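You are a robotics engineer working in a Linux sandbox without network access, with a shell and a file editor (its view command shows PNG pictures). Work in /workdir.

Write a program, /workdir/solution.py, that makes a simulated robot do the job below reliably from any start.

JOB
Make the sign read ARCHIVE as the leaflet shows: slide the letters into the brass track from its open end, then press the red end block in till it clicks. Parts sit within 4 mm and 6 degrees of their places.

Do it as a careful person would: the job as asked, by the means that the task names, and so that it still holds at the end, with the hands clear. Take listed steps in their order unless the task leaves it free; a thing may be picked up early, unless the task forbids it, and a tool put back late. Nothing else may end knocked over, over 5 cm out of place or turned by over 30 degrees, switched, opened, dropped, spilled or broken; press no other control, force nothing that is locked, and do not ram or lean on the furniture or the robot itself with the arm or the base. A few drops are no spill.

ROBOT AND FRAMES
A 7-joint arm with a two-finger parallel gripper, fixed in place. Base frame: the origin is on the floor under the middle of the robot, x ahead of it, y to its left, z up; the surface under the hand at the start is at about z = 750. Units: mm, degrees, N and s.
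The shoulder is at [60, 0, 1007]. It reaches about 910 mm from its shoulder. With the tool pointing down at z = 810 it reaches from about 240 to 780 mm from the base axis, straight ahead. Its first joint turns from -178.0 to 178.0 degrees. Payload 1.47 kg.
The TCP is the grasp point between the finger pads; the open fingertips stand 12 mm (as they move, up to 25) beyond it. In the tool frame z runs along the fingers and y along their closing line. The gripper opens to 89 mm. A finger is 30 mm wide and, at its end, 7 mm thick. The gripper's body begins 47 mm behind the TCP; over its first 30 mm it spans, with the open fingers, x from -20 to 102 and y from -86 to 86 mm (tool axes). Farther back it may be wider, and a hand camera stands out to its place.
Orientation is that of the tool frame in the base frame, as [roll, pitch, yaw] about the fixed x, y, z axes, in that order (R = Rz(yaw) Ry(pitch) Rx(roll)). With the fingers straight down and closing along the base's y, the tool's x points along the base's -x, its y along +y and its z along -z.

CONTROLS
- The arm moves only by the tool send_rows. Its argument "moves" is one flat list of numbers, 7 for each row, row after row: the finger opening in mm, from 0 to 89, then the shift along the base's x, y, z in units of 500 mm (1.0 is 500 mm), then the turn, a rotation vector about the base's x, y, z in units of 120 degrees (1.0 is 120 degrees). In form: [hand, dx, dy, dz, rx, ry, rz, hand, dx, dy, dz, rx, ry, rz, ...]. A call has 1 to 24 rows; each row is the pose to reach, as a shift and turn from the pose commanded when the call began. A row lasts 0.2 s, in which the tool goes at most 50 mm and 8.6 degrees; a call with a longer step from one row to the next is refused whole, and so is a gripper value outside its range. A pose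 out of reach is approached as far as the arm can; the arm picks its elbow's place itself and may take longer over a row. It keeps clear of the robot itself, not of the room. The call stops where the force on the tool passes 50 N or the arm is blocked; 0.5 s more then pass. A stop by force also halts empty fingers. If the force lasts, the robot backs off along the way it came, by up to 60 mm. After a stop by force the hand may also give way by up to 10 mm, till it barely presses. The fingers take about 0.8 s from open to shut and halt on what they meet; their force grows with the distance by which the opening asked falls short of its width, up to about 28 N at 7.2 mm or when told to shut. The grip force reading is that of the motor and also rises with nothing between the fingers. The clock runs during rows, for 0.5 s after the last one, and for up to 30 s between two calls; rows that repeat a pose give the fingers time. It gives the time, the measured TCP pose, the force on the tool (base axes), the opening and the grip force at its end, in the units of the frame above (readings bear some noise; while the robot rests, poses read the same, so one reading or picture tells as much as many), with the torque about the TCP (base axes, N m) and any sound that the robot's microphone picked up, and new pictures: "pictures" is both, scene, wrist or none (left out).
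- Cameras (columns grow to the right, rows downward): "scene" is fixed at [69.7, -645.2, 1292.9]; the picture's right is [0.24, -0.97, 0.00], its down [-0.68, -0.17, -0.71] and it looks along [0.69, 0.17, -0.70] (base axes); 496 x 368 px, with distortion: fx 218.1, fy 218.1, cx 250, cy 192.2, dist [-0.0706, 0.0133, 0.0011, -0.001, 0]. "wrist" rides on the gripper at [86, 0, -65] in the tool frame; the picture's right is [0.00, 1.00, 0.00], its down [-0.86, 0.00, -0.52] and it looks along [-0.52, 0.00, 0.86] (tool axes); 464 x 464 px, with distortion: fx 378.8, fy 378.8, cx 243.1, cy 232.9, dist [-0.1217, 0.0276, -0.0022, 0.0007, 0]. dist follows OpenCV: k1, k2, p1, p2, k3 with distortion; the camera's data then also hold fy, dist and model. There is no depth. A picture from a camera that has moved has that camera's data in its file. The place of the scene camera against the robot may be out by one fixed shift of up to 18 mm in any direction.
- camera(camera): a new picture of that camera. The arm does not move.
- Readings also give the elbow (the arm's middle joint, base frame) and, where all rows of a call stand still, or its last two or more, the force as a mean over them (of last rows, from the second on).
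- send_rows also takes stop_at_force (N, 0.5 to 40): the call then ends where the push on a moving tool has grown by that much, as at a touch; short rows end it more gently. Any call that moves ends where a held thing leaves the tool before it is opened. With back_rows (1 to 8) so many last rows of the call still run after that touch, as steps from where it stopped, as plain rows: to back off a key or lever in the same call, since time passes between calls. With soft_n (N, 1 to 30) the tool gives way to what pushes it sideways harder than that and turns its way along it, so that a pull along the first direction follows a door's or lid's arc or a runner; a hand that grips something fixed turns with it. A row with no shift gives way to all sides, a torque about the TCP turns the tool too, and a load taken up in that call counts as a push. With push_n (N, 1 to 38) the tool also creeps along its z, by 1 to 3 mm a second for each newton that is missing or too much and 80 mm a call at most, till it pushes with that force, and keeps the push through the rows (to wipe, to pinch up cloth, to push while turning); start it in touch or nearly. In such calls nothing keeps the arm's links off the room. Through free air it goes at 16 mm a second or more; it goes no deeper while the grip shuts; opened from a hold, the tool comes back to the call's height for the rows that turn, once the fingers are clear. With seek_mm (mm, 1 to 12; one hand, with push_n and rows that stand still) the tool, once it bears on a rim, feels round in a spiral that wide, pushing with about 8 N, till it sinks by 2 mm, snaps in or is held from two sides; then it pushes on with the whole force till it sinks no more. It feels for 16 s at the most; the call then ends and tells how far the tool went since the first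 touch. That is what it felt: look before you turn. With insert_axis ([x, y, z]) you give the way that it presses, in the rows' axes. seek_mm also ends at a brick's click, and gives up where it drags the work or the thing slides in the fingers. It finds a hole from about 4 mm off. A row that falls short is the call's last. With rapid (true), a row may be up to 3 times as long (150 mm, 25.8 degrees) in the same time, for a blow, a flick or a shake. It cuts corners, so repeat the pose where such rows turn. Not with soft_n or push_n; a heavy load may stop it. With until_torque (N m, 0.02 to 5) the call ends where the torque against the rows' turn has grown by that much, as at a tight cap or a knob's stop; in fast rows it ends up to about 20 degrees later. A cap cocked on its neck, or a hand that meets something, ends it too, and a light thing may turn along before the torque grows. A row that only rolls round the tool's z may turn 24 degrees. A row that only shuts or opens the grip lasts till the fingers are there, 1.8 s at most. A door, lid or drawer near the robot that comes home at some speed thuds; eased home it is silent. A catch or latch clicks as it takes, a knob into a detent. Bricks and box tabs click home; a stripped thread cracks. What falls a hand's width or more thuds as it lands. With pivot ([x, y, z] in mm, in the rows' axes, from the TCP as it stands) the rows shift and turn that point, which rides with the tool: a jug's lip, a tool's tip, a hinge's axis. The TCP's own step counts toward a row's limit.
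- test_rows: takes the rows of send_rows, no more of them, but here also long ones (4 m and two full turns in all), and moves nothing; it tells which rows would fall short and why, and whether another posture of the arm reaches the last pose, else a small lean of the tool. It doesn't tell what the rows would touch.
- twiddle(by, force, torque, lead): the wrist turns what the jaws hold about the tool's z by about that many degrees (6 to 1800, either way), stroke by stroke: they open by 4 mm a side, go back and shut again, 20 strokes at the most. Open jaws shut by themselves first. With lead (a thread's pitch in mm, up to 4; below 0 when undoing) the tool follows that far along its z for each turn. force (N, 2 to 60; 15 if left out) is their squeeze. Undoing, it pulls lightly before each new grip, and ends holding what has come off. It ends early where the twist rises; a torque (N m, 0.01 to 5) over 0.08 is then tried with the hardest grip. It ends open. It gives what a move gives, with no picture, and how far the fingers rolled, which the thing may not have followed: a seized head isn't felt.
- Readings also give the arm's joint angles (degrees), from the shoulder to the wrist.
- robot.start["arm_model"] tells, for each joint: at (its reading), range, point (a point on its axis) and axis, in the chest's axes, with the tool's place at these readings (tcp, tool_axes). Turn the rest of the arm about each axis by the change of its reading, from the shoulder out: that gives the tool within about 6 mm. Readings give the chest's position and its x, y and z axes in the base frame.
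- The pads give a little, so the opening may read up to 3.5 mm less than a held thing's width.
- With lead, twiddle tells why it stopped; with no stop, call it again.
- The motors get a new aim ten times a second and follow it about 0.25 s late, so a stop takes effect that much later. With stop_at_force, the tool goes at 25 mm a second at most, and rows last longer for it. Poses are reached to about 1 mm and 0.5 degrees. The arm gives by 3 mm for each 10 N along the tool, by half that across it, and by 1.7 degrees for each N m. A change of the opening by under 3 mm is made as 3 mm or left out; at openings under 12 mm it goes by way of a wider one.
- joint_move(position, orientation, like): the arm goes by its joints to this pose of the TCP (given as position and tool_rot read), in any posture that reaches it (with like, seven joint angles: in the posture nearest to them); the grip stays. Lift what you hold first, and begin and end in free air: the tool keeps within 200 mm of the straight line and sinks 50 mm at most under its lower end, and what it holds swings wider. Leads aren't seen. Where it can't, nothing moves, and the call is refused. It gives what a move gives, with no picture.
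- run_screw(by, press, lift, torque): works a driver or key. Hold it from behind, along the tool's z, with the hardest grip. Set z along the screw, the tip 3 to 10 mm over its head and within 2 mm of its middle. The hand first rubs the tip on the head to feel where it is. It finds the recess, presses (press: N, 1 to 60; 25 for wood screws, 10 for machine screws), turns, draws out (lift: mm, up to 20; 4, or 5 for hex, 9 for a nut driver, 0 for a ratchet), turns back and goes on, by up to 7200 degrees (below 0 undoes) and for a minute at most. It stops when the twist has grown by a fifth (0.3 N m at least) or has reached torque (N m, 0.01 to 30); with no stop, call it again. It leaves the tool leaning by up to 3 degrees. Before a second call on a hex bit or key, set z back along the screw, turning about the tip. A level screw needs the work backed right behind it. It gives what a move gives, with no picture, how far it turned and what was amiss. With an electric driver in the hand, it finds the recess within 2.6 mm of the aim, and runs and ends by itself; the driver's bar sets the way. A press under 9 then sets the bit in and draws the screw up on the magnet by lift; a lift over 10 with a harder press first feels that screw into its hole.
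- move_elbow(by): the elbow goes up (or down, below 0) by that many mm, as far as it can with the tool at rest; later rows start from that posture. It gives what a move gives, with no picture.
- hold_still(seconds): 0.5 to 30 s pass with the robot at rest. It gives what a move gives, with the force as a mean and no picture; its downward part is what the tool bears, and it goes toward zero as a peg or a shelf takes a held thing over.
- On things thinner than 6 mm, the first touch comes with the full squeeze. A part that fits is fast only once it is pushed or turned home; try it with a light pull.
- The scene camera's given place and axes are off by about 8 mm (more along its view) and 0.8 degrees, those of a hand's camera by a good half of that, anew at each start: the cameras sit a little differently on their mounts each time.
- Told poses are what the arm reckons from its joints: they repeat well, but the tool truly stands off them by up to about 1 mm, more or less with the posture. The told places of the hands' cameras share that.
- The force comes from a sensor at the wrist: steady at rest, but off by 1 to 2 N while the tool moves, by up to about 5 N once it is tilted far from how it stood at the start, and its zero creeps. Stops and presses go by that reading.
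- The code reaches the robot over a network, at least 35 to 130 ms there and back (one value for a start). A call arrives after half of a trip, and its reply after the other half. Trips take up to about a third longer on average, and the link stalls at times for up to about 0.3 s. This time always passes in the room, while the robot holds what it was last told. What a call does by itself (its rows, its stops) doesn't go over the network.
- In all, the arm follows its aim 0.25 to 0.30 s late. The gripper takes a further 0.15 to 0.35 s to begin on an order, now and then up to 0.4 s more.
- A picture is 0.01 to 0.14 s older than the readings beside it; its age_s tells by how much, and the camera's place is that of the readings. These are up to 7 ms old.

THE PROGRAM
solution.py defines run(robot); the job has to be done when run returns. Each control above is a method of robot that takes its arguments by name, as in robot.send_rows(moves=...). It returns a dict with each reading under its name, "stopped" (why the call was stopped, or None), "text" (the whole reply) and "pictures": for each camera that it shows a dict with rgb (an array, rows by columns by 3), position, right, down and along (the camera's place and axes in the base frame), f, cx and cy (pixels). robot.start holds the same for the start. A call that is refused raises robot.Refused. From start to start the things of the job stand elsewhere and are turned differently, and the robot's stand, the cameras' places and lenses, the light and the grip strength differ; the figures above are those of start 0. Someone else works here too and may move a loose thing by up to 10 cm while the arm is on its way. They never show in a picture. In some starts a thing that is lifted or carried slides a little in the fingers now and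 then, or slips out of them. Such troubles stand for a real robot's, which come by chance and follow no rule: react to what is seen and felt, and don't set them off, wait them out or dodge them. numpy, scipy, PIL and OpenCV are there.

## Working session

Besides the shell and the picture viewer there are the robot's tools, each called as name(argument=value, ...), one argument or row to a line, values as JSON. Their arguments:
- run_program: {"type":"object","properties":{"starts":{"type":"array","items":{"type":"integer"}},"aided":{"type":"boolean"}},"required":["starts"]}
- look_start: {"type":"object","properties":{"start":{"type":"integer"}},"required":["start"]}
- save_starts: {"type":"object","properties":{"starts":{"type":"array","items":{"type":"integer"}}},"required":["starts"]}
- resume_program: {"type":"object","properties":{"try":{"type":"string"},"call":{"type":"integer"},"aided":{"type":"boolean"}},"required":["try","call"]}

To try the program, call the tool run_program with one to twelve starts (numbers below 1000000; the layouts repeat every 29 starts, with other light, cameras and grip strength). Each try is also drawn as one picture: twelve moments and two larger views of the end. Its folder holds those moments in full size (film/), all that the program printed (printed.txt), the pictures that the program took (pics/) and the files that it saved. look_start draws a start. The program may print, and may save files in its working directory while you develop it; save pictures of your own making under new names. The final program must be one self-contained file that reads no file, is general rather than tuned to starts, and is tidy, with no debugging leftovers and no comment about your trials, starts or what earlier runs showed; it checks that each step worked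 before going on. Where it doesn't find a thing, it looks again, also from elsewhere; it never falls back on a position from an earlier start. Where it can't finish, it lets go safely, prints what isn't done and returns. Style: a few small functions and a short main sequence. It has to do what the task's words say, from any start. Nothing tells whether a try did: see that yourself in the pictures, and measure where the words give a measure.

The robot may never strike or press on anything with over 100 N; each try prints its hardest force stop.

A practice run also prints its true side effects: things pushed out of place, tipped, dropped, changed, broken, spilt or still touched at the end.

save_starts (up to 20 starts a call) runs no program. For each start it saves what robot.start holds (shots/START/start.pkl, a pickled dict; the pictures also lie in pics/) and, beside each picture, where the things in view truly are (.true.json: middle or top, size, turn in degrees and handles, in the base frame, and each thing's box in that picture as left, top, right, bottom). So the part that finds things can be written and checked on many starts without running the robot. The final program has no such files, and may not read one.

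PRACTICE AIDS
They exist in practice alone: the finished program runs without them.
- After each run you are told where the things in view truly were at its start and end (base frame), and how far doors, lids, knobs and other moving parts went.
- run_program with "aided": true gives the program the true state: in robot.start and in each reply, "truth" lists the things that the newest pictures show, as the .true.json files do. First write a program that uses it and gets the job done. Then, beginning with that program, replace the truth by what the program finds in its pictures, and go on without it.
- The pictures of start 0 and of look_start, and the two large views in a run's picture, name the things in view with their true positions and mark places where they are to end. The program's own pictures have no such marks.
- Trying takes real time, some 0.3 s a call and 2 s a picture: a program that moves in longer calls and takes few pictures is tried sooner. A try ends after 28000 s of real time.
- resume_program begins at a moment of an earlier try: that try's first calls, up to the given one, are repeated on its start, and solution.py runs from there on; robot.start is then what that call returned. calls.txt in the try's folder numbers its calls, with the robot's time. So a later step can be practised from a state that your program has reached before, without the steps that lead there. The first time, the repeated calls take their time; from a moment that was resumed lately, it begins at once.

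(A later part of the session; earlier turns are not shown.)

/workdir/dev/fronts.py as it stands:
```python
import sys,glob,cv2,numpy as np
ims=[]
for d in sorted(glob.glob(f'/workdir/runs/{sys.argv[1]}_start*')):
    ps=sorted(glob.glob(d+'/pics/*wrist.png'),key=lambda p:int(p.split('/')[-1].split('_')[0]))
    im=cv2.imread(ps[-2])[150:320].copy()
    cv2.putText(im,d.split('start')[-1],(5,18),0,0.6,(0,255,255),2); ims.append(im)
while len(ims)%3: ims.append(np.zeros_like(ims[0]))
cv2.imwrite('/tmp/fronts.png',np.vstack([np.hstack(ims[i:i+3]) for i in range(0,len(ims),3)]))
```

View /tmp/fronts.png

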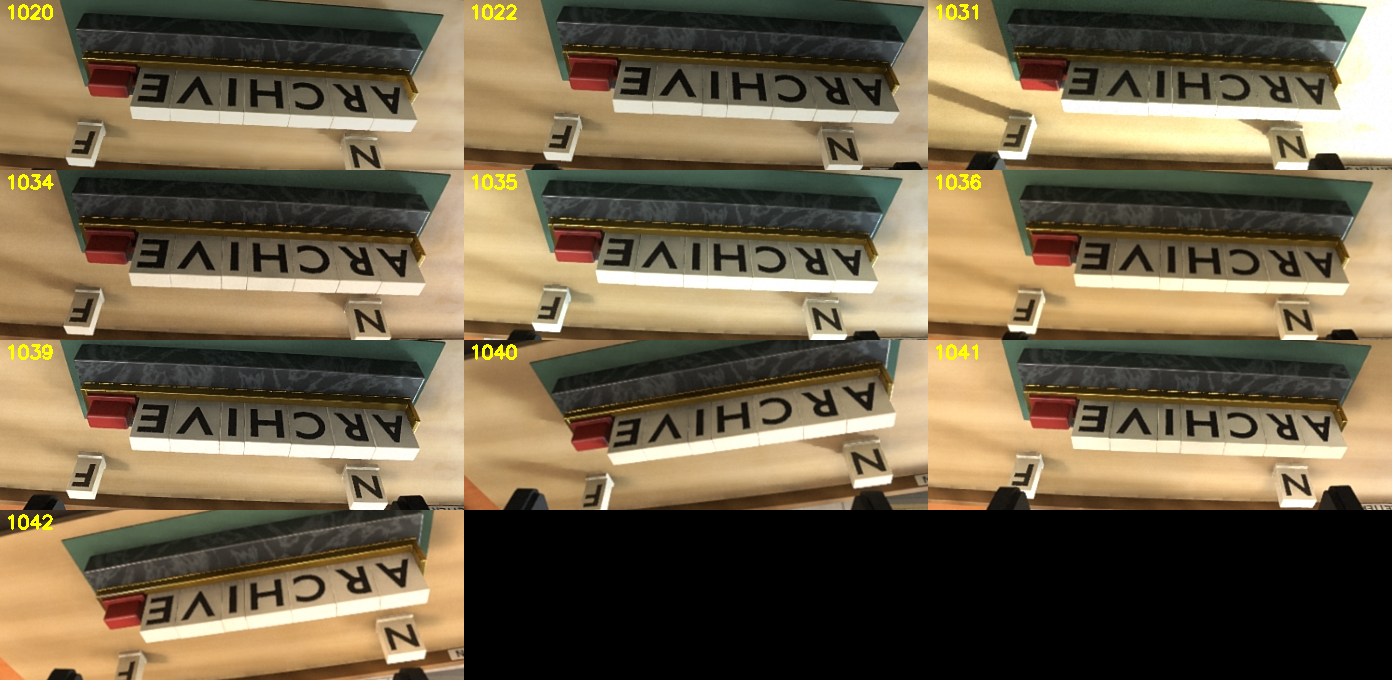

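run_program(
  starts=[1017,1021,1028,1032,1033,1038,1043,1019,1037,1015],
  aided=false,
)

```text
start 1017: the program ran to its end; ended at 1001 s after 540 calls; force stops 0; side effects: none; picture: runs/028_start1017/film.png
truly, at the start (base frame, mm): letter a tile middle [327.0, -600.0, 782.0], turned 58.0 degrees; letter r tile middle [17.0, -742.0, 770.0], turned -17.0 degrees; letter c tile middle [114.0, -519.0, 758.0], turned -115.0 degrees; letter h tile middle [160.0, -659.0, 782.0], turned 1.0 degrees; letter i tile middle [315.0, -537.0, 782.0], turned 86.0 degrees; letter v tile middle [329.0, -312.0, 770.0], turned 147.0 degrees; letter e tile middle [447.0, -351.0, 782.0], turned -122.0 degrees; end block middle [118.0, -807.0, 758.0], turned -17.0 degrees; sign base middle [257.0, -511.0, 785.0], turned -135.0 degrees
truly, at the end (base frame, mm): letter a tile middle [321.0, -447.0, 805.0], turned -135.0 degrees; letter r tile middle [302.0, -466.0, 805.0], turned -135.0 degrees; letter c tile middle [284.0, -485.0, 805.0], turned -135.0 degrees; letter h tile middle [264.0, -505.0, 805.0], turned -135.0 degrees; letter i tile middle [249.0, -520.0, 805.0], turned -135.0 degrees; letter v tile middle [233.0, -536.0, 805.0], turned -135.0 degrees; letter e tile middle [214.0, -555.0, 805.0], turned -135.0 degrees; end block middle [193.0, -576.0, 797.0], turned 45.0 degrees; sign base middle [257.0, -512.0, 785.0], turned -135.0 degrees; sign parts board middle [294.0, -548.0, 764.0], turned -135.0 degrees; letter n tile middle [403.0, -502.0, 782.0], turned -135.0 degrees; letter f tile middle [230.0, -675.0, 782.0], turned -135.0 degrees; sign leaflet middle [460.0, -703.0, 883.0], turned -135.0 degrees
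truly, parts that move: white-clipped folder cover turns from 0 (shut) to 182 (open) degrees: -0 at the start, -0 to -0 on the way, -0 at the end; manila folder cover turns from 0 (shut) to 182 (open) degrees: -0 at the start, -0 to -0 on the way, -0 at the end; navy folder cover turns from 0 (shut) to 182 (open) degrees: -0 at the start, -0 to -0 on the way, -0 at the end
The sign reads ARCHIVE and the end block is home.

start 1021: the program ran to its end; ended at 927 s after 507 calls; force stops 0; side effects: none; picture: runs/028_start1021/film.png
truly, at the start (base frame, mm): letter a tile middle [471.0, -544.0, 782.0], turned -158.0 degrees; letter r tile middle [171.0, -712.0, 770.0], turned -70.0 degrees; letter c tile middle [434.0, -285.0, 763.0], turned 126.0 degrees; letter h tile middle [188.0, -627.0, 782.0], turned 93.0 degrees; letter i tile middle [418.0, -578.0, 782.0], turned -173.0 degrees; letter v tile middle [382.0, -315.0, 758.0], turned -165.0 degrees; letter e tile middle [588.0, -365.0, 782.0], turned -24.0 degrees; end block middle [309.0, -712.0, 770.0], turned 119.0 degrees
truly, at the end (base frame, mm): letter a tile middle [428.0, -411.0, 805.0], turned -135.0 degrees; letter r tile middle [408.0, -431.0, 805.0], turned -135.0 degrees; letter c tile middle [390.0, -450.0, 805.0], turned -135.0 degrees; letter h tile middle [370.0, -469.0, 805.0], turned -135.0 degrees; letter i tile middle [355.0, -484.0, 805.0], turned -135.0 degrees; letter v tile middle [339.0, -500.0, 805.0], turned -135.0 degrees; letter e tile middle [320.0, -519.0, 805.0], turned -135.0 degrees; end block middle [299.0, -541.0, 797.0], turned 45.0 degrees; sign base middle [363.0, -476.0, 785.0], turned -135.0 degrees; sign parts board middle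 [400.0, -513.0, 764.0], turned -135.0 degrees; letter n tile middle [509.0, -467.0, 782.0], turned -135.0 degrees; letter f tile middle [336.0, -640.0, 782.0], turned -135.0 degrees; sign leaflet middle [549.0, -692.0, 883.0], turned -134.0 degrees
truly, parts that move: white-clipped folder cover turns from 0 (shut) to 182 (open) degrees: -0 at the start, -0 to -0 on the way, -0 at the end; manila folder cover turns from 0 (shut) to 182 (open) degrees: -0 at the start, -0 to -0 on the way, -0 at the end; navy folder cover turns from 0 (shut) to 182 (open) degrees: -0 at the start, -0 to -0 on the way, -0 at the end
The sign reads ARCHIVE and the end block is home.

start 1028: the program ran to its end; ended at 797 s after 438 calls; force stops 0; side effects: none; picture: runs/028_start1028/film.png
truly, at the start (base frame, mm): letter a tile middle [409.0, -533.0, 782.0], turned -112.0 degrees; letter r tile middle [126.0, -636.0, 782.0], turned -90.0 degrees; letter c tile middle [255.0, -387.0, 770.0], turned -84.0 degrees; letter h tile middle [109.0, -701.0, 770.0], turned 157.0 degrees; letter i tile middle [326.0, -520.0, 783.0], turned -122.0 degrees; letter v tile middle [394.0, -361.0, 782.0], turned 52.0 degrees; letter e tile middle [534.0, -259.0, 770.0], turned -150.0 degrees; end block middle [170.0, -779.0, 758.0], turned 31.0 degrees; sign base middle [292.0, -476.0, 785.0], turned -135.0 degrees; sign parts board middle [329.0, -513.0, 764.0], turned -135.0 degrees; letter f tile middle [265.0, -640.0, 782.0], turned -135.0 degrees; letter n tile middle [438.0, -467.0, 782.0], turned -135.0 degrees; stationery drawer middle [222.0, -292.0, 637.0], slid to 0.0 (shut 0.0, open 270.0)
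truly, at the end (base frame, mm): letter a tile middle [357.0, -411.0, 805.0], turned -135.0 degrees; letter r tile middle [338.0, -431.0, 805.0], turned -135.0 degrees; letter c tile middle [319.0, -449.0, 805.0], turned -135.0 degrees; letter h tile middle [300.0, -469.0, 805.0], turned -135.0 degrees; letter i tile middle [284.0, -484.0, 805.0], turned -135.0 degrees; letter v tile middle [268.0, -500.0, 805.0], turned -135.0 degrees; letter e tile middle [249.0, -519.0, 805.0], turned -135.0 degrees; end block middle [228.0, -540.0, 797.0], turned -135.0 degrees; sign base middle [292.0, -476.0, 785.0], turned -135.0 degrees; sign parts board middle [329.0, -513.0, 764.0], turned -135.0 degrees; letter n tile middle [439.0, -467.0, 782.0], turned -135.0 degrees; letter f tile middle [265.0, -640.0, 782.0], turned -135.0 degrees; sign leaflet middle [526.0, -653.0, 883.0], turned -135.0 degrees
truly, parts that move: stationery drawer slides from 0 (shut) to 270 (open) mm: 0 at the start, 0 to 0 on the way, 0 at the end; white-clipped folder cover turns from 0 (shut) to 182 (open) degrees: -0 at the start, -0 to -0 on the way, -0 at the end; manila folder cover turns from 0 (shut) to 182 (open) degrees: -0 at the start, -0 to -0 on the way, -0 at the end; navy folder cover turns from 0 (shut) to 182 (open) degrees: -0 at the start, -0 to -0 on the way, -0 at the end
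The sign reads ARCHIVE and the end block is home.

start 1032: the program ran to its end; ended at 897 s after 488 calls; force stops 0; side effects: none; picture: runs/028_start1032/film.png
truly, at the start (base frame, mm): letter a tile middle [471.0, -400.0, 782.0], turned 124.0 degrees; letter r tile middle [204.0, -494.0, 782.0], turned -91.0 degrees; letter c tile middle [292.0, -357.0, 770.0], turned -101.0 degrees; letter h tile middle [154.0, -552.0, 770.0], turned 117.0 degrees; letter i tile middle [440.0, -452.0, 782.0], turned -117.0 degrees; letter v tile middle [521.0, -189.0, 782.0], turned 70.0 degrees; letter e tile middle [712.0, -246.0, 762.0], turned -16.0 degrees; end block middle [344.0, -684.0, 758.0], turned -92.0 degrees; sign base middle [398.0, -370.0, 785.0], turned -135.0 degrees; letter n tile middle [545.0, -361.0, 782.0], turned -135.0 degrees
truly, at the end (base frame, mm): letter a tile middle [463.0, -305.0, 805.0], turned -135.0 degrees; letter r tile middle [444.0, -325.0, 805.0], turned -135.0 degrees; letter c tile middle [425.0, -344.0, 805.0], turned -135.0 degrees; letter h tile middle [406.0, -363.0, 805.0], turned -135.0 degrees; letter i tile middle [390.0, -378.0, 805.0], turned -135.0 degrees; letter v tile middle [375.0, -394.0, 805.0], turned -135.0 degrees; letter e tile middle [356.0, -414.0, 805.0], turned -135.0 degrees; end block middle [334.0, -435.0, 797.0], turned -135.0 degrees; sign base middle [398.0, -370.0, 785.0], turned -135.0 degrees; sign parts board middle [435.0, -407.0, 764.0], turned -135.0 degrees; letter n tile middle [545.0, -361.0, 782.0], turned -135.0 degrees; letter f tile middle [371.0, -534.0, 782.0], turned -135.0 degrees; sign leaflet middle [605.0, -564.0, 883.0], turned -134.0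 degrees
truly, parts that move: stationery drawer slides from 0 (shut) to 270 (open) mm: 0 at the start, 0 to 0 on the way, 0 at the end; white-clipped folder cover turns from 0 (shut) to 182 (open) degrees: -0 at the start, -0 to -0 on the way, -0 at the end; manila folder cover turns from 0 (shut) to 182 (open) degrees: -0 at the start, -0 to -0 on the way, -0 at the end; navy folder cover turns from 0 (shut) to 182 (open) degrees: -0 at the start, -0 to -0 on the way, -0 at the end
The sign reads ARCHIVE and the end block is home.

start 1033: the program ran to its end; ended at 1718 s after 924 calls; force stops 0; side effects: none; picture: runs/028_start1033/film.png
truly, at the start (base frame, mm): letter a tile middle [388.0, -559.0, 782.0], turned -61.0 degrees; letter r tile middle [61.0, -741.0, 770.0], turned -71.0 degrees; letter c tile middle [254.0, -398.0, 770.0], turned 144.0 degrees; letter h tile middle [45.0, -687.0, 782.0], turned 162.0 degrees; letter i tile middle [319.0, -606.0, 782.0], turned -18.0 degrees; letter v tile middle [167.0, -481.0, 770.0], turned -99.0 degrees; letter e tile middle [482.0, -367.0, 782.0], turned 6.0 degrees; end block middle [129.0, -803.0, 758.0], turned -72.0 degrees; sign base middle [257.0, -511.0, 785.0], turned -135.0 degrees; sign parts board middle [294.0, -548.0, 764.0], turned -135.0 degrees; letter n tile middle [403.0, -502.0, 782.0], turned -135.0 degrees
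truly, at the end (base frame, mm): letter a tile middle [322.0, -447.0, 805.0], turned -135.0 degrees; letter r tile middle [302.0, -466.0, 805.0], turned -135.0 degrees; letter c tile middle [283.0, -485.0, 805.0], turned -135.0 degrees; letter h tile middle [264.0, -504.0, 805.0], turned -135.0 degrees; letter i tile middle [249.0, -520.0, 805.0], turned -135.0 degrees; letter v tile middle [233.0, -536.0, 805.0], turned -135.0 degrees; letter e tile middle [214.0, -555.0, 805.0], turned -135.0 degrees; end block middle [193.0, -576.0, 797.0], turned 45.0 degrees; sign base middle [257.0, -512.0, 785.0], turned -135.0 degrees; sign parts board middle [294.0, -548.0, 764.0], turned -135.0 degrees; letter n tile middle [403.0, -502.0, 782.0], turned -135.0 degrees; letter f tile middle [230.0, -675.0, 782.0], turned -135.0 degrees; sign leaflet middle [440.0, -725.0, 883.0], turned -137.0 degrees
truly, parts that move: white-clipped folder cover turns from 0 (shut) to 182 (open) degrees: -0 at the start, -0 to -0 on the way, -0 at the end; manila folder cover turns from 0 (shut) to 182 (open) degrees: -0 at the start, -0 to -0 on the way, -0 at the end; navy folder cover turns from 0 (shut) to 182 (open) degrees: -0 at the start, -0 to -0 on the way, -0 at the end
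R: the held thing left the tool; looking again
H: the part is not in the fingers; looking again
I: the held thing left the tool; looking again
The sign reads ARCHIVE and the end block is home.

start 1038: the program ran to its end; ended at 1014 s after 562 calls; force stops 0; side effects: none; picture: runs/028_start1038/film.png
truly, at the start (base frame, mm): letter a tile middle [470.0, -570.0, 782.0], turned 11.0 degrees; letter r tile middle [170.0, -687.0, 782.0], turned 33.0 degrees; letter c tile middle [388.0, -398.0, 770.0], turned -90.0 degrees; letter h tile middle [151.0, -777.0, 770.0], turned -2.0 degrees; letter i tile middle [394.0, -607.0, 782.0], turned -163.0 degrees; letter v tile middle [474.0, -437.0, 782.0], turned 79.0 degrees; letter e tile middle [556.0, -421.0, 782.0], turned 169.0 degrees; end block middle [295.0, -814.0, 770.0], turned 45.0 degrees; sign base middle [363.0, -547.0, 785.0], turned -135.0 degrees; letter f tile middle [336.0, -711.0, 782.0], turned -135.0 degrees; sign parts board middle [400.0, -583.0, 764.0], turned -135.0 degrees
truly, at the end (base frame, mm): letter a tile middle [428.0, -482.0, 805.0], turned -135.0 degrees; letter r tile middle [408.0, -502.0, 805.0], turned -135.0 degrees; letter c tile middle [389.0, -520.0, 805.0], turned -135.0 degrees; letter h tile middle [370.0, -540.0, 805.0], turned -135.0 degrees; letter i tile middle [355.0, -555.0, 805.0], turned -135.0 degrees; letter v tile middle [339.0, -571.0, 805.0], turned -135.0 degrees; letter e tile middle [319.0, -590.0, 805.0], turned -135.0 degrees; end block middle [298.0, -611.0, 797.0], turned -135.0 degrees; sign base middle [363.0, -547.0, 785.0], turned -135.0 degrees; sign parts board middle [400.0, -583.0, 764.0], turned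 -135.0 degrees; letter n tile middle [509.0, -537.0, 782.0], turned -135.0 degrees; letter f tile middle [336.0, -711.0, 782.0], turned -135.0 degrees; sign leaflet middle [582.0, -714.0, 883.0], turned -135.0 degrees
truly, parts that move: white-clipped folder cover turns from 0 (shut) to 182 (open) degrees: -0 at the start, -0 to -0 on the way, -0 at the end; manila folder cover turns from 0 (shut) to 182 (open) degrees: -0 at the start, -0 to -0 on the way, -0 at the end; navy folder cover turns from 0 (shut) to 182 (open) degrees: -0 at the start, -0 to -0 on the way, -0 at the end
The sign reads ARCHIVE and the end block is home.

start 1043: the program ran to its end; ended at 841 s after 445 calls; force stops 0; side effects: none; picture: runs/028_start1043/film.png
truly, at the start (base frame, mm): letter a tile middle [462.0, -484.0, 782.0], turned 177.0 degrees; letter r tile middle [229.0, -600.0, 782.0], turned -130.0 degrees; letter c tile middle [349.0, -310.0, 770.0], turned -45.0 degrees; letter h tile middle [137.0, -681.0, 770.0], turned -96.0 degrees; letter i tile middle [382.0, -532.0, 782.0], turned 108.0 degrees; letter v tile middle [419.0, -218.0, 770.0], turned 106.0 degrees; letter e tile middle [518.0, -339.0, 782.0], turned 41.0 degrees; end block middle [272.0, -773.0, 758.0], turned 42.0 degrees; letter n tile middle [474.0, -431.0, 782.0], turned -135.0 degrees; sign base middle [327.0, -440.0, 785.0], turned -135.0 degrees; sign parts board middle [364.0, -477.0, 764.0], turned -135.0 degrees; index card middle [693.0, -240.0, 751.0], turned -132.0 degrees
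truly, at the end (base frame, mm): letter a tile middle [392.0, -375.0, 805.0], turned -135.0 degrees; letter r tile middle [373.0, -395.0, 805.0], turned -135.0 degrees; letter c tile middle [354.0, -414.0, 805.0], turned -135.0 degrees; letter h tile middle [335.0, -433.0, 805.0], turned -135.0 degrees; letter i tile middle [320.0, -449.0, 805.0], turned -135.0 degrees; letter v tile middle [304.0, -465.0, 805.0], turned -135.0 degrees; letter e tile middle [285.0, -484.0, 805.0], turned -134.0 degrees; end block middle [264.0, -505.0, 797.0], turned 45.0 degrees; sign base middle [328.0, -441.0, 785.0], turned -135.0 degrees; sign parts board middle [364.0, -477.0, 764.0], turned -135.0 degrees; letter n tile middle [474.0, -431.0, 782.0], turned -135.0 degrees; letter f tile middle [301.0, -605.0, 782.0], turned -135.0 degrees; sign leaflet middle [546.0, -624.0, 883.0], turned -133.0 degrees
truly, parts that move: white-clipped folder cover turns from 0 (shut) to 182 (open) degrees: -0 at the start, -0 to -0 on the way, -0 at the end; manila folder cover turns from 0 (shut) to 182 (open) degrees: -0 at the start, -0 to -0 on the way, -0 at the end; navy folder cover turns from 0 (shut) to 182 (open) degrees: -0 at the start, -0 to -0 on the way, -0 at the end
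The sign reads ARCHIVE and the end block is home.

start 1019: the program ran to its end; ended at 1088 s after 581 calls; force stops 0; side effects: none; picture: runs/028_start1019/film.png
truly, at the start (base frame, mm): letter a tile middle [360.0, -600.0, 782.0], turned -49.0 degrees; letter r tile middle [105.0, -620.0, 782.0], turned -18.0 degrees; letter c tile middle [179.0, -462.0, 770.0], turned -176.0 degrees; letter h tile middle [62.0, -751.0, 770.0], turned -49.0 degrees; letter i tile middle [296.0, -602.0, 782.0], turned -37.0 degrees; letter v tile middle [261.0, -373.0, 765.0], turned -38.0 degrees; letter e tile middle [491.0, -433.0, 782.0], turned 149.0 degrees; end block middle [75.0, -793.0, 758.0], turned -140.0 degrees; index card middle [622.0, -311.0, 751.0], turned -132.0 degrees; letter n tile middle [403.0, -502.0, 782.0], turned -135.0 degrees; rubber stamp middle [700.0, -375.0, 789.0], turned -130.0 degrees; sign base middle [257.0, -511.0, 785.0], turned -135.0 degrees
truly, at the end (base frame, mm): letter a tile middle [322.0, -447.0, 805.0], turned -135.0 degrees; letter r tile middle [302.0, -466.0, 805.0], turned -135.0 degrees; letter c tile middle [283.0, -485.0, 805.0], turned -135.0 degrees; letter h tile middle [264.0, -505.0, 805.0], turned -135.0 degrees; letter i tile middle [249.0, -520.0, 805.0], turned -135.0 degrees; letter v tile middle [233.0, -536.0, 805.0], turned -135.0 degrees; letter e tile middle [214.0, -555.0, 805.0], turned -135.0 degrees; end block middle [193.0, -576.0, 797.0], turned 45.0 degrees; sign base middle [257.0, -512.0, 785.0], turned -135.0 degrees; sign parts board middle [293.0, -548.0, 764.0], turned -135.0 degrees; letter f tile middle [230.0, -675.0, 782.0], turned -135.0 degrees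; sign leaflet middle [460.0, -718.0, 883.0], turned -135.0 degrees
truly, parts that move: white-clipped folder cover turns from 0 (shut) to 182 (open) degrees: -0 at the start, -0 to -0 on the way, -0 at the end; manila folder cover turns from 0 (shut) to 182 (open) degrees: -0 at the start, -0 to -0 on the way, -0 at the end; navy folder cover turns from 0 (shut) to 182 (open) degrees: -0 at the start, -0 to -0 on the way, -0 at the end
I: the held thing left the tool; looking again
The sign reads ARCHIVE and the end block is home.

start 1037: the program ran to its end; ended at 953 s after 531 calls; force stops 0; side effects: none; picture: runs/028_start1037/film.png
truly, at the start (base frame, mm): letter a tile middle [418.0, -610.0, 782.0], turned -134.0 degrees; letter r tile middle [153.0, -711.0, 782.0], turned -59.0 degrees; letter c tile middle [341.0, -350.0, 763.0], turned 147.0 degrees; letter h tile middle [54.0, -772.0, 764.0], turned -125.0 degrees; letter i tile middle [336.0, -586.0, 782.0], turned 163.0 degrees; letter v tile middle [462.0, -377.0, 782.0], turned -135.0 degrees; letter e tile middle [303.0, -656.0, 782.0], turned -97.0 degrees; end block middle [279.0, -752.0, 770.0], turned 34.0 degrees; sign base middle [292.0, -547.0, 785.0], turned -135.0 degrees; letter n tile middle [439.0, -537.0, 782.0], turned -135.0 degrees; sign parts board middle [329.0, -583.0, 764.0], turned -135.0 degrees
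truly, at the end (base frame, mm): letter a tile middle [357.0, -482.0, 805.0], turned -135.0 degrees; letter r tile middle [338.0, -502.0, 805.0], turned -135.0 degrees; letter c tile middle [319.0, -521.0, 805.0], turned -135.0 degrees; letter h tile middle [300.0, -540.0, 805.0], turned -135.0 degrees; letter i tile middle [285.0, -556.0, 805.0], turned -135.0 degrees; letter v tile middle [269.0, -572.0, 805.0], turned -135.0 degrees; letter e tile middle [250.0, -591.0, 805.0], turned -135.0 degrees; end block middle [228.0, -612.0, 797.0], turned 45.0 degrees; sign base middle [292.0, -547.0, 785.0], turned -135.0 degrees; sign parts board middle [329.0, -583.0, 764.0], turned -135.0 degrees; letter f tile middle [265.0, -711.0, 782.0], turned -135.0 degrees; stationery drawer middle [222.0, -363.0, 637.0], slid to 0.0 (shut 0.0, open 270.0); sign leaflet middle [475.0, -769.0, 883.0], turned -133.0 degrees
truly, parts that move: stationery drawer slides from 0 (shut) to 270 (open) mm: 0 at the start, 0 to 0 on the way, 0 at the end; white-clipped folder cover turns from 0 (shut) to 182 (open) degrees: -0 at the start, -0 to -0 on the way, -0 at the end; manila folder cover turns from 0 (shut) to 182 (open) degrees: -0 at the start, -0 to -0 on the way, -0 at the end; navy folder cover turns from 0 (shut) to 182 (open) degrees: -0 at the start, -0 to -0 on the way, -0 at the end
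The sign reads ARCHIVE and the end block is home.

start 1015: the program ran to its end; ended at 949 s after 517 calls; force stops 0; side effects: none; picture: runs/028_start1015/film.png
truly, at the start (base frame, mm): letter a tile middle [484.0, -421.0, 782.0], turned -135.0 degrees; letter r tile middle [188.0, -616.0, 763.0], turned -148.0 degrees; letter c tile middle [465.0, -188.0, 770.0], turned 71.0 degrees; letter h tile middle [185.0, -518.0, 782.0], turned 161.0 degrees; letter i tile middle [439.0, -449.0, 782.0], turned -141.0 degrees; letter v tile middle [524.0, -180.0, 782.0], turned -166.0 degrees; letter e tile middle [617.0, -347.0, 782.0], turned 6.0 degrees; end block middle [320.0, -546.0, 770.0], turned 114.0 degrees; letter f tile middle [371.0, -534.0, 782.0], turned -135.0 degrees; sign base middle [398.0, -370.0, 785.0], turned -135.0 degrees; sign parts board middle [435.0, -407.0, 764.0], turned -135.0 degrees; letter n tile middle [545.0, -361.0, 782.0], turned -135.0 degrees
truly, at the end (base frame, mm): letter a tile middle [463.0, -305.0, 805.0], turned -135.0 degrees; letter r tile middle [444.0, -325.0, 805.0], turned -135.0 degrees; letter c tile middle [425.0, -344.0, 805.0], turned -135.0 degrees; letter h tile middle [406.0, -363.0, 805.0], turned -135.0 degrees; letter i tile middle [390.0, -378.0, 805.0], turned -135.0 degrees; letter v tile middle [375.0, -394.0, 805.0], turned -135.0 degrees; letter e tile middle [356.0, -413.0, 805.0], turned -135.0 degrees; end block middle [334.0, -434.0, 797.0], turned -135.0 degrees; sign base middle [399.0, -370.0, 785.0], turned -135.0 degrees; sign parts board middle [435.0, -407.0, 764.0], turned -135.0 degrees; letter n tile middle [545.0, -361.0, 782.0], turned -135.0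 degrees; letter f tile middle [371.0, -534.0, 782.0], turned -135.0 degrees; sign leaflet middle [614.0, -548.0, 883.0], turned -133.0 degrees
truly, parts that move: white-clipped folder cover turns from 0 (shut) to 182 (open) degrees: -0 at the start, -0 to -0 on the way, -0 at the end; manila folder cover turns from 0 (shut) to 182 (open) degrees: -0 at the start, -0 to -0 on the way, -0 at the end; navy folder cover turns from 0 (shut) to 182 (open) degrees: -0 at the start, -0 to -0 on the way, -0 at the end
The sign reads ARCHIVE and the end block is home.
```

```bash
cd /workdir; python3 dev/fronts.py 028; cmp solution.py runs/028_start1015/solution.py && echo same
```

```text
same
```

View /tmp/fronts.png

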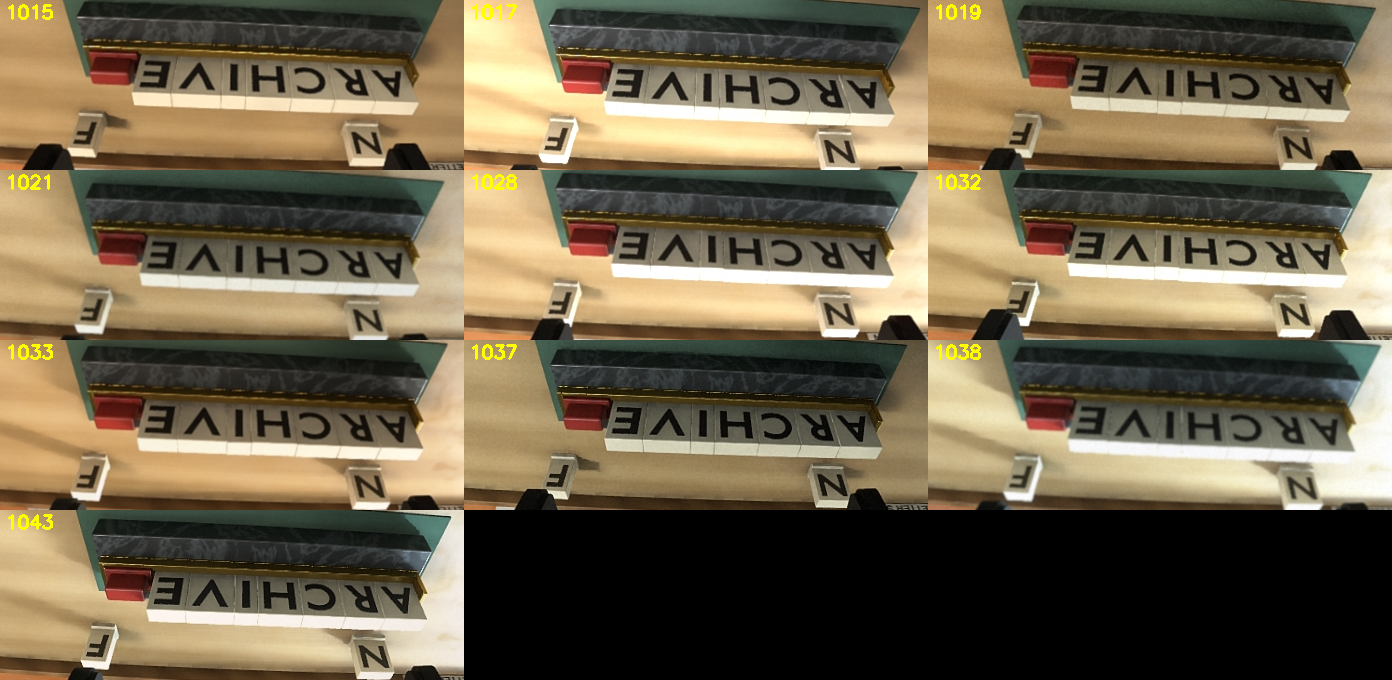

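run_program(
  starts=[1016,1018,1023,1024,1025,1026,1027,1029,1030],
  aided=false,
)

```text
start 1016: the program ran to its end; ended at 13 s after 12 calls; force stops 0; side effects: none; picture: runs/029_start1016/film.png
truly, at the start (base frame, mm): letter a tile middle [520.0, -456.0, 782.0], turned -135.0 degrees; letter r tile middle [314.0, -553.0, 782.0], turned 120.0 degrees; letter c tile middle [382.0, -341.0, 770.0], turned -72.0 degrees; letter h tile middle [210.0, -612.0, 770.0], turned 157.0 degrees; letter i tile middle [465.0, -477.0, 782.0], turned 103.0 degrees; letter v tile middle [499.0, -218.0, 770.0], turned 52.0 degrees; letter e tile middle [600.0, -349.0, 782.0], turned 37.0 degrees; end block middle [295.0, -648.0, 770.0], turned 49.0 degrees; sign base middle [433.0, -405.0, 785.0], turned -135.0 degrees; letter f tile middle [407.0, -569.0, 782.0], turned -135.0 degrees; sign parts board middle [470.0, -442.0, 764.0], turned -135.0 degrees
truly, at the end (base frame, mm): letter a tile middle [520.0, -456.0, 782.0], turned -135.0 degrees; letter r tile middle [314.0, -553.0, 782.0], turned 120.0 degrees; letter c tile middle [382.0, -341.0, 770.0], turned -72.0 degrees; letter h tile middle [210.0, -612.0, 770.0], turned 157.0 degrees; letter i tile middle [465.0, -477.0, 782.0], turned 103.0 degrees; letter v tile middle [499.0, -218.0, 770.0], turned 52.0 degrees; letter e tile middle [600.0, -349.0, 782.0], turned 37.0 degrees; end block middle [295.0, -648.0, 770.0], turned 49.0 degrees; sign base middle [433.0, -405.0, 785.0], turned -135.0 degrees; letter f tile middle [407.0, -569.0, 782.0], turned -135.0 degrees; sign parts board middle [470.0, -442.0, 764.0], turned -135.0 degrees
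Stopped: the arm has no clear way
Not in place: A, R, C, H, I, V, E, end block

start 1018: the program ran to its end; ended at 884 s after 489 calls; force stops 0; side effects: none; picture: runs/029_start1018/film.png
truly, at the start (base frame, mm): letter a tile middle [522.0, -430.0, 782.0], turned -154.0 degrees; letter r tile middle [272.0, -482.0, 782.0], turned -61.0 degrees; letter c tile middle [419.0, -209.0, 770.0], turned 12.0 degrees; letter h tile middle [177.0, -563.0, 770.0], turned -177.0 degrees; letter i tile middle [424.0, -431.0, 782.0], turned 35.0 degrees; letter v tile middle [463.0, -173.0, 770.0], turned -32.0 degrees; letter e tile middle [550.0, -286.0, 782.0], turned -73.0 degrees; end block middle [327.0, -575.0, 770.0], turned 31.0 degrees; sign base middle [398.0, -370.0, 785.0], turned -135.0 degrees; letter n tile middle [545.0, -361.0, 782.0], turned -135.0 degrees; sign parts board middle [435.0, -407.0, 764.0], turned -135.0 degrees; letter f tile middle [371.0, -534.0, 782.0], turned -135.0 degrees; sign leaflet middle [586.0, -579.0, 883.0], turned -138.0 degrees
truly, at the end (base frame, mm): letter a tile middle [463.0, -305.0, 805.0], turned -135.0 degrees; letter r tile middle [444.0, -325.0, 805.0], turned -135.0 degrees; letter c tile middle [425.0, -343.0, 805.0], turned -135.0 degrees; letter h tile middle [405.0, -363.0, 805.0], turned -135.0 degrees; letter i tile middle [390.0, -378.0, 805.0], turned -135.0 degrees; letter v tile middle [375.0, -394.0, 805.0], turned -134.0 degrees; letter e tile middle [356.0, -414.0, 805.0], turned -134.0 degrees; end block middle [334.0, -435.0, 797.0], turned -135.0 degrees; sign base middle [399.0, -370.0, 785.0], turned -135.0 degrees; sign parts board middle [435.0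, -407.0, 764.0], turned -135.0 degrees; letter n tile middle [545.0, -361.0, 782.0], turned -135.0 degrees; letter f tile middle [371.0, -534.0, 782.0], turned -135.0 degrees; sign leaflet middle [586.0, -579.0, 883.0], turned -138.0 degrees
truly, parts that move: white-clipped folder cover turns from 0 (shut) to 182 (open) degrees: -0 at the start, -0 to -0 on the way, -0 at the end; manila folder cover turns from 0 (shut) to 182 (open) degrees: -0 at the start, -0 to -0 on the way, -0 at the end; navy folder cover turns from 0 (shut) to 182 (open) degrees: -0 at the start, -0 to -0 on the way, -0 at the end
end block: the part is not where it was; looking again
The sign reads ARCHIVE and the end block is home.

start 1023: the program ran to its end; ended at 1316 s after 734 calls; force stops 0; side effects: none; picture: runs/029_start1023/film.png
truly, at the start (base frame, mm): letter a tile middle [475.0, -461.0, 782.0], turned 143.0 degrees; letter r tile middle [231.0, -698.0, 758.0], turned 127.0 degrees; letter c tile middle [425.0, -289.0, 770.0], turned 168.0 degrees; letter h tile middle [233.0, -531.0, 782.0], turned -75.0 degrees; letter i tile middle [428.0, -548.0, 782.0], turned -135.0 degrees; letter v tile middle [530.0, -259.0, 782.0], turned 156.0 degrees; letter e tile middle [572.0, -292.0, 782.0], turned -103.0 degrees; end block middle [389.0, -643.0, 771.0], turned 74.0 degrees; sign base middle [398.0, -440.0, 785.0], turned -135.0 degrees; letter n tile middle [545.0, -431.0, 782.0], turned -135.0 degrees; sign parts board middle [435.0, -477.0, 764.0], turned -135.0 degrees; letter f tile middle [371.0, -605.0, 782.0], turned -135.0 degrees; sign leaflet middle [607.0, -623.0, 883.0], turned -134.0 degrees
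truly, at the end (base frame, mm): letter a tile middle [463.0, -376.0, 805.0], turned -135.0 degrees; letter r tile middle [444.0, -395.0, 805.0], turned -135.0 degrees; letter c tile middle [425.0, -414.0, 805.0], turned -135.0 degrees; letter h tile middle [406.0, -434.0, 805.0], turned -135.0 degrees; letter i tile middle [390.0, -449.0, 805.0], turned -135.0 degrees; letter v tile middle [375.0, -465.0, 805.0], turned -135.0 degrees; letter e tile middle [356.0, -484.0, 805.0], turned -135.0 degrees; end block middle [334.0, -505.0, 797.0], turned 45.0 degrees; sign base middle [399.0, -441.0, 785.0], turned -135.0 degrees; sign parts board middle [435.0, -477.0, 764.0], turned -135.0 degrees; letter n tile middle [545.0, -431.0, 782.0], turned -135.0 degrees; letter f tile middle [371.0, -605.0, 782.0], turned -135.0 degrees; sign leaflet middle [607.0, -623.0, 883.0], turned -134.0 degrees
truly, parts that move: white-clipped folder cover turns from 0 (shut) to 182 (open) degrees: -0 at the start, -0 to -0 on the way, -0 at the end; manila folder cover turns from 0 (shut) to 182 (open) degrees: -0 at the start, -0 to -0 on the way, -0 at the end; navy folder cover turns from 0 (shut) to 182 (open) degrees: -0 at the start, -0 to -0 on the way, -0 at the end
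end block: the held thing left the tool; looking again
end block: the held thing left the tool; looking again
end block: the fingers missed the part; looking again
The sign reads ARCHIVE and the end block is home.

start 1024: the program ran to its end; ended at 1100 s after 601 calls; force stops 0; side effects: none; picture: runs/029_start1024/film.png
truly, at the start (base frame, mm): letter a tile middle [499.0, -516.0, 782.0], turned 6.0 degrees; letter r tile middle [291.0, -600.0, 782.0], turned -65.0 degrees; letter c tile middle [359.0, -397.0, 758.0], turned 34.0 degrees; letter h tile middle [255.0, -631.0, 782.0], turned 6.0 degrees; letter i tile middle [447.0, -541.0, 783.0], turned -28.0 degrees; letter v tile middle [505.0, -267.0, 770.0], turned -4.0 degrees; letter e tile middle [692.0, -266.0, 770.0], turned 129.0 degrees; end block middle [340.0, -673.0, 770.0], turned 34.0 degrees
truly, at the end (base frame, mm): letter a tile middle [499.0, -411.0, 805.0], turned -135.0 degrees; letter r tile middle [479.0, -431.0, 805.0], turned -135.0 degrees; letter c tile middle [461.0, -450.0, 805.0], turned -135.0 degrees; letter h tile middle [441.0, -469.0, 805.0], turned -135.0 degrees; letter i tile middle [426.0, -484.0, 805.0], turned -135.0 degrees; letter v tile middle [410.0, -501.0, 805.0], turned -135.0 degrees; letter e tile middle [391.0, -520.0, 805.0], turned -135.0 degrees; end block middle [370.0, -541.0, 797.0], turned -135.0 degrees; sign base middle [434.0, -476.0, 785.0], turned -135.0 degrees; sign parts board middle [470.0, -513.0, 764.0], turned -135.0 degrees; letter n tile middle [580.0, -467.0, 782.0], turned -135.0 degrees; letter f tile middle [407.0, -640.0, 782.0], turned -135.0 degrees; stationery drawer middle [363.0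, -292.0, 637.0], slid to 0.0 (shut 0.0, open 270.0); sign leaflet middle [627.0, -687.0, 883.0], turned -136.0 degrees
truly, parts that move: stationery drawer slides from 0 (shut) to 270 (open) mm: 0 at the start, 0 to 0 on the way, 0 at the end; white-clipped folder cover turns from 0 (shut) to 182 (open) degrees: -0 at the start, -0 to -0 on the way, -0 at the end; manila folder cover turns from 0 (shut) to 182 (open) degrees: -0 at the start, -0 to -0 on the way, -0 at the end; navy folder cover turns from 0 (shut) to 182 (open) degrees: -0 at the start, -0 to -0 on the way, -0 at the end
end block: the part is not where it was; looking again
The sign reads ARCHIVE and the end block is home.

start 1025: the program ran to its end; ended at 912 s after 509 calls; force stops 0; side effects: none; picture: runs/029_start1025/film.png
truly, at the start (base frame, mm): letter a tile middle [472.0, -411.0, 782.0], turned 139.0 degrees; letter r tile middle [183.0, -590.0, 770.0], turned 55.0 degrees; letter c tile middle [424.0, -196.0, 758.0], turned -133.0 degrees; letter h tile middle [202.0, -499.0, 782.0], turned -128.0 degrees; letter i tile middle [428.0, -477.0, 782.0], turned -135.0 degrees; letter v tile middle [318.0, -312.0, 770.0], turned -50.0 degrees; letter e tile middle [593.0, -336.0, 782.0], turned 145.0 degrees; end block middle [288.0, -557.0, 770.0], turned -133.0 degrees; letter f tile middle [371.0, -534.0, 782.0], turned -135.0 degrees; sign base middle [398.0, -370.0, 785.0], turned -135.0 degrees; sign parts board middle [435.0, -407.0, 764.0], turned -135.0 degrees; letter n tile middle [545.0, -361.0, 782.0], turned -135.0 degrees; sign leaflet middle [590.0, -587.0, 883.0], turned -136.0 degrees
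truly, at the end (base frame, mm): letter a tile middle [463.0, -305.0, 805.0], turned -135.0 degrees; letter r tile middle [444.0, -324.0, 805.0], turned -135.0 degrees; letter c tile middle [425.0, -343.0, 805.0], turned -135.0 degrees; letter h tile middle [406.0, -362.0, 805.0], turned -135.0 degrees; letter i tile middle [391.0, -378.0, 805.0], turned -135.0 degrees; letter v tile middle [375.0, -394.0, 805.0], turned -135.0 degrees; letter e tile middle [356.0, -413.0, 805.0], turned -135.0 degrees; end block middle [334.0, -434.0, 797.0], turned -135.0 degrees; sign base middle [399.0, -370.0, 785.0], turned -135.0 degrees; sign parts board middle [435.0, -407.0, 764.0], turned -135.0 degrees; letter n tile middle [545.0, -361.0, 782.0], turned -135.0 degrees; letter f tile middle [371.0, -534.0, 782.0], turned -135.0 degrees; sign leaflet middle [590.0, -587.0, 883.0], turned -136.0 degrees
truly, parts that move: white-clipped folder cover turns from 0 (shut) to 182 (open) degrees: -0 at the start, -0 to -0 on the way, -0 at the end; manila folder cover turns from 0 (shut) to 182 (open) degrees: -0 at the start, -0 to -0 on the way, -0 at the end; navy folder cover turns from 0 (shut) to 182 (open) degrees: -0 at the start, -0 to -0 on the way, -0 at the end
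The sign reads ARCHIVE and the end block is home.

start 1026: the program ran to its end; ended at 1194 s after 675 calls; force stops 0; side effects: none; picture: runs/029_start1026/film.png
truly, at the start (base frame, mm): letter a tile middle [496.0, -532.0, 782.0], turned -171.0 degrees; letter r tile middle [262.0, -642.0, 782.0], turned 169.0 degrees; letter c tile middle [326.0, -445.0, 770.0], turned -69.0 degrees; letter h tile middle [174.0, -744.0, 770.0], turned 118.0 degrees; letter i tile middle [427.0, -606.0, 782.0], turned -29.0 degrees; letter v tile middle [484.0, -290.0, 765.0], turned 128.0 degrees; letter e tile middle [615.0, -364.0, 782.0], turned -124.0 degrees; index card middle [764.0, -311.0, 751.0], turned -132.0 degrees
truly, at the end (base frame, mm): letter a tile middle [463.0, -447.0, 805.0], turned -135.0 degrees; letter r tile middle [444.0, -466.0, 805.0], turned -135.0 degrees; letter c tile middle [425.0, -485.0, 805.0], turned -135.0 degrees; letter h tile middle [406.0, -504.0, 805.0], turned -135.0 degrees; letter i tile middle [390.0, -520.0, 805.0], turned -135.0 degrees; letter v tile middle [375.0, -536.0, 805.0], turned -135.0 degrees; letter e tile middle [355.0, -555.0, 805.0], turned -135.0 degrees; end block middle [334.0, -576.0, 797.0], turned 45.0 degrees; sign base middle [398.0, -511.0, 785.0], turned -135.0 degrees; sign parts board middle [435.0, -548.0, 764.0], turned -135.0 degrees; letter n tile middle [545.0, -502.0, 782.0], turned -135.0 degrees; letter f tile middle [371.0, -675.0, 782.0], turned -135.0 degrees; stationery drawer middle [328.0, -328.0, 637.0], slid to 0.0 (shut 0.0, open 270.0); sign leaflet middle [618.0, -700.0, 883.0], turned -134.0 degrees
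truly, parts that move: stationery drawer slides from 0 (shut) to 270 (open) mm: 0 at the start, 0 to 0 on the way, 0 at the end; white-clipped folder cover turns from 0 (shut) to 182 (open) degrees: -0 at the start, -0 to -0 on the way, -0 at the end; manila folder cover turns from 0 (shut) to 182 (open) degrees: -0 at the start, -0 to -0 on the way, -0 at the end; navy folder cover turns from 0 (shut) to 182 (open) degrees: -0 at the start, -0 to -0 on the way, -0 at the end
R: the held thing left the tool; looking again
I: the held thing left the tool; looking again
V: the held thing left the tool; looking again
The sign reads ARCHIVE and the end block is home.

start 1027: the program ran to its end; ended at 1140 s after 588 calls; force stops 0; side effects: none; picture: runs/029_start1027/film.png
truly, at the start (base frame, mm): letter a tile middle [429.0, -493.0, 782.0], turned -168.0 degrees; letter r tile middle [231.0, -596.0, 782.0], turned -49.0 degrees; letter c tile middle [417.0, -250.0, 770.0], turned 71.0 degrees; letter h tile middle [111.0, -664.0, 770.0], turned -86.0 degrees; letter i tile middle [357.0, -532.0, 782.0], turned 32.0 degrees; letter v tile middle [266.0, -356.0, 758.0], turned -162.0 degrees; letter e tile middle [556.0, -266.0, 770.0], turned -43.0 degrees; end block middle [221.0, -698.0, 770.0], turned 125.0 degrees; letter n tile middle [474.0, -431.0, 782.0], turned -135.0 degrees; sign base middle [327.0, -440.0, 785.0], turned -135.0 degrees; sign parts board middle [364.0, -477.0, 764.0], turned -135.0 degrees; index card middle [693.0, -240.0, 751.0], turned -132.0 degrees
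truly, at the end (base frame, mm): letter a tile middle [392.0, -376.0, 805.0], turned -135.0 degrees; letter r tile middle [373.0, -396.0, 805.0], turned -135.0 degrees; letter c tile middle [354.0, -414.0, 805.0], turned -135.0 degrees; letter h tile middle [335.0, -434.0, 805.0], turned -135.0 degrees; letter i tile middle [319.0, -449.0, 805.0], turned -135.0 degrees; letter v tile middle [304.0, -465.0, 805.0], turned -135.0 degrees; letter e tile middle [285.0, -484.0, 805.0], turned -135.0 degrees; end block middle [263.0, -505.0, 797.0], turned -135.0 degrees; sign base middle [328.0, -441.0, 785.0], turned -135.0 degrees; sign parts board middle [364.0, -477.0, 764.0], turned -135.0 degrees; letter n tile middle [474.0, -431.0, 782.0], turned -135.0 degrees; letter f tile middle [301.0, -605.0, 782.0], turned -135.0 degrees; stationery drawer middle [257.0, -257.0, 637.0], slid to 0.0 (shut 0.0, open 270.0); sign leaflet middle [556.0, -613.0, 883.0], turned -135.0 degrees
truly, parts that move: stationery drawer slides from 0 (shut) to 270 (open) mm: 0 at the start, 0 to 0 on the way, 0 at the end; white-clipped folder cover turns from 0 (shut) to 182 (open) degrees: -0 at the start, -0 to -0 on the way, -0 at the end; manila folder cover turns from 0 (shut) to 182 (open) degrees: -0 at the start, -0 to -0 on the way, -0 at the end; navy folder cover turns from 0 (shut) to 182 (open) degrees: -0 at the start, -0 to -0 on the way, -0 at the end
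R: the held thing left the tool; looking again
The sign reads ARCHIVE and the end block is home.

start 1029: the program ran to its end; ended at 772 s after 422 calls; force stops 0; side effects: none; picture: runs/029_start1029/film.png
truly, at the start (base frame, mm): letter a tile middle [414.0, -554.0, 782.0], turned 45.0 degrees; letter r tile middle [107.0, -634.0, 770.0], turned -67.0 degrees; letter c tile middle [201.0, -462.0, 770.0], turned -135.0 degrees; letter h tile middle [185.0, -527.0, 782.0], turned 21.0 degrees; letter i tile middle [368.0, -480.0, 782.0], turned 69.0 degrees; letter v tile middle [330.0, -313.0, 770.0], turned -115.0 degrees; letter e tile middle [555.0, -261.0, 770.0], turned 152.0 degrees; end block middle [182.0, -728.0, 762.0], turned 90.0 degrees; index card middle [693.0, -240.0, 751.0], turned -132.0 degrees
truly, at the end (base frame, mm): letter a tile middle [393.0, -376.0, 805.0], turned -135.0 degrees; letter r tile middle [373.0, -395.0, 805.0], turned -135.0 degrees; letter c tile middle [355.0, -414.0, 805.0], turned -135.0 degrees; letter h tile middle [335.0, -434.0, 805.0], turned -135.0 degrees; letter i tile middle [320.0, -449.0, 805.0], turned -135.0 degrees; letter v tile middle [304.0, -465.0, 805.0], turned -135.0 degrees; letter e tile middle [285.0, -484.0, 805.0], turned -135.0 degrees; end block middle [264.0, -505.0, 797.0], turned 46.0 degrees; sign base middle [328.0, -441.0, 785.0], turned -135.0 degrees; sign parts board middle [364.0, -477.0, 764.0], turned -135.0 degrees; letter n tile middle [474.0, -431.0, 782.0], turned -135.0 degrees; letter f tile middle [301.0, -605.0, 782.0], turned -135.0 degrees; sign leaflet middle [520.0, -633.0, 883.0], turned -135.0 degrees
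truly, parts that move: white-clipped folder cover turns from 0 (shut) to 182 (open) degrees: -0 at the start, -0 to -0 on the way, -0 at the end; manila folder cover turns from 0 (shut) to 182 (open) degrees: -0 at the start, -0 to -0 on the way, -0 at the end; navy folder cover turns from 0 (shut) to 182 (open) degrees: -0 at the start, -0 to -0 on the way, -0 at the end
The sign reads ARCHIVE and the end block is home.

start 1030: the program ran to its end; ended at 1394 s after 803 calls; force stops 0; side effects: none; picture: runs/029_start1030/film.png
truly, at the start (base frame, mm): letter a tile middle [527.0, -409.0, 782.0], turned 34.0 degrees; letter r tile middle [313.0, -525.0, 782.0], turned 24.0 degrees; letter c tile middle [525.0, -131.0, 770.0], turned 117.0 degrees; letter h tile middle [156.0, -560.0, 770.0], turned -95.0 degrees; letter i tile middle [428.0, -477.0, 782.0], turned -135.0 degrees; letter v tile middle [482.0, -151.0, 765.0], turned 135.0 degrees; letter e tile middle [518.0, -284.0, 782.0], turned -162.0 degrees; end block middle [323.0, -628.0, 770.0], turned -56.0 degrees; letter f tile middle [371.0, -534.0, 782.0], turned -135.0 degrees; sign base middle [398.0, -370.0, 785.0], turned -135.0 degrees; sign parts board middle [435.0, -407.0, 764.0], turned -135.0 degrees; letter n tile middle [545.0, -361.0, 782.0], turned -135.0 degrees; sign leaflet middle [591.0, -568.0, 883.0], turned -135.0 degrees
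truly, at the end (base frame, mm): letter a tile middle [463.0, -305.0, 805.0], turned -135.0 degrees; letter r tile middle [444.0, -325.0, 805.0], turned -135.0 degrees; letter c tile middle [425.0, -343.0, 805.0], turned -135.0 degrees; letter h tile middle [405.0, -363.0, 805.0], turned -135.0 degrees; letter i tile middle [391.0, -378.0, 805.0], turned -135.0 degrees; letter v tile middle [375.0, -394.0, 805.0], turned -135.0 degrees; letter e tile middle [355.0, -413.0, 805.0], turned -135.0 degrees; end block middle [334.0, -434.0, 797.0], turned -135.0 degrees; sign base middle [398.0, -370.0, 785.0], turned -135.0 degrees; sign parts board middle [435.0, -407.0, 764.0], turned -135.0 degrees; letter n tile middle [545.0, -361.0, 782.0], turned -135.0 degrees; letter f tile middle [371.0, -534.0, 782.0], turned -135.0 degrees; sign leaflet middle [591.0, -568.0, 883.0], turned -135.0 degrees
truly, parts that move: white-clipped folder cover turns from 0 (shut) to 182 (open) degrees: -0 at the start, -0 to -0 on the way, -0 at the end; manila folder cover turns from 0 (shut) to 182 (open) degrees: -0 at the start, -0 to -0 on the way, -0 at the end; navy folder cover turns from 0 (shut) to 182 (open) degrees: -0 at the start, -0 to -0 on the way, -0 at the end
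A: the held thing left the tool; looking again
A: the fingers missed the part; looking again
V: the held thing left the tool; looking again
end block: the part is not in the fingers; looking again
The sign reads ARCHIVE and the end block is home.
```

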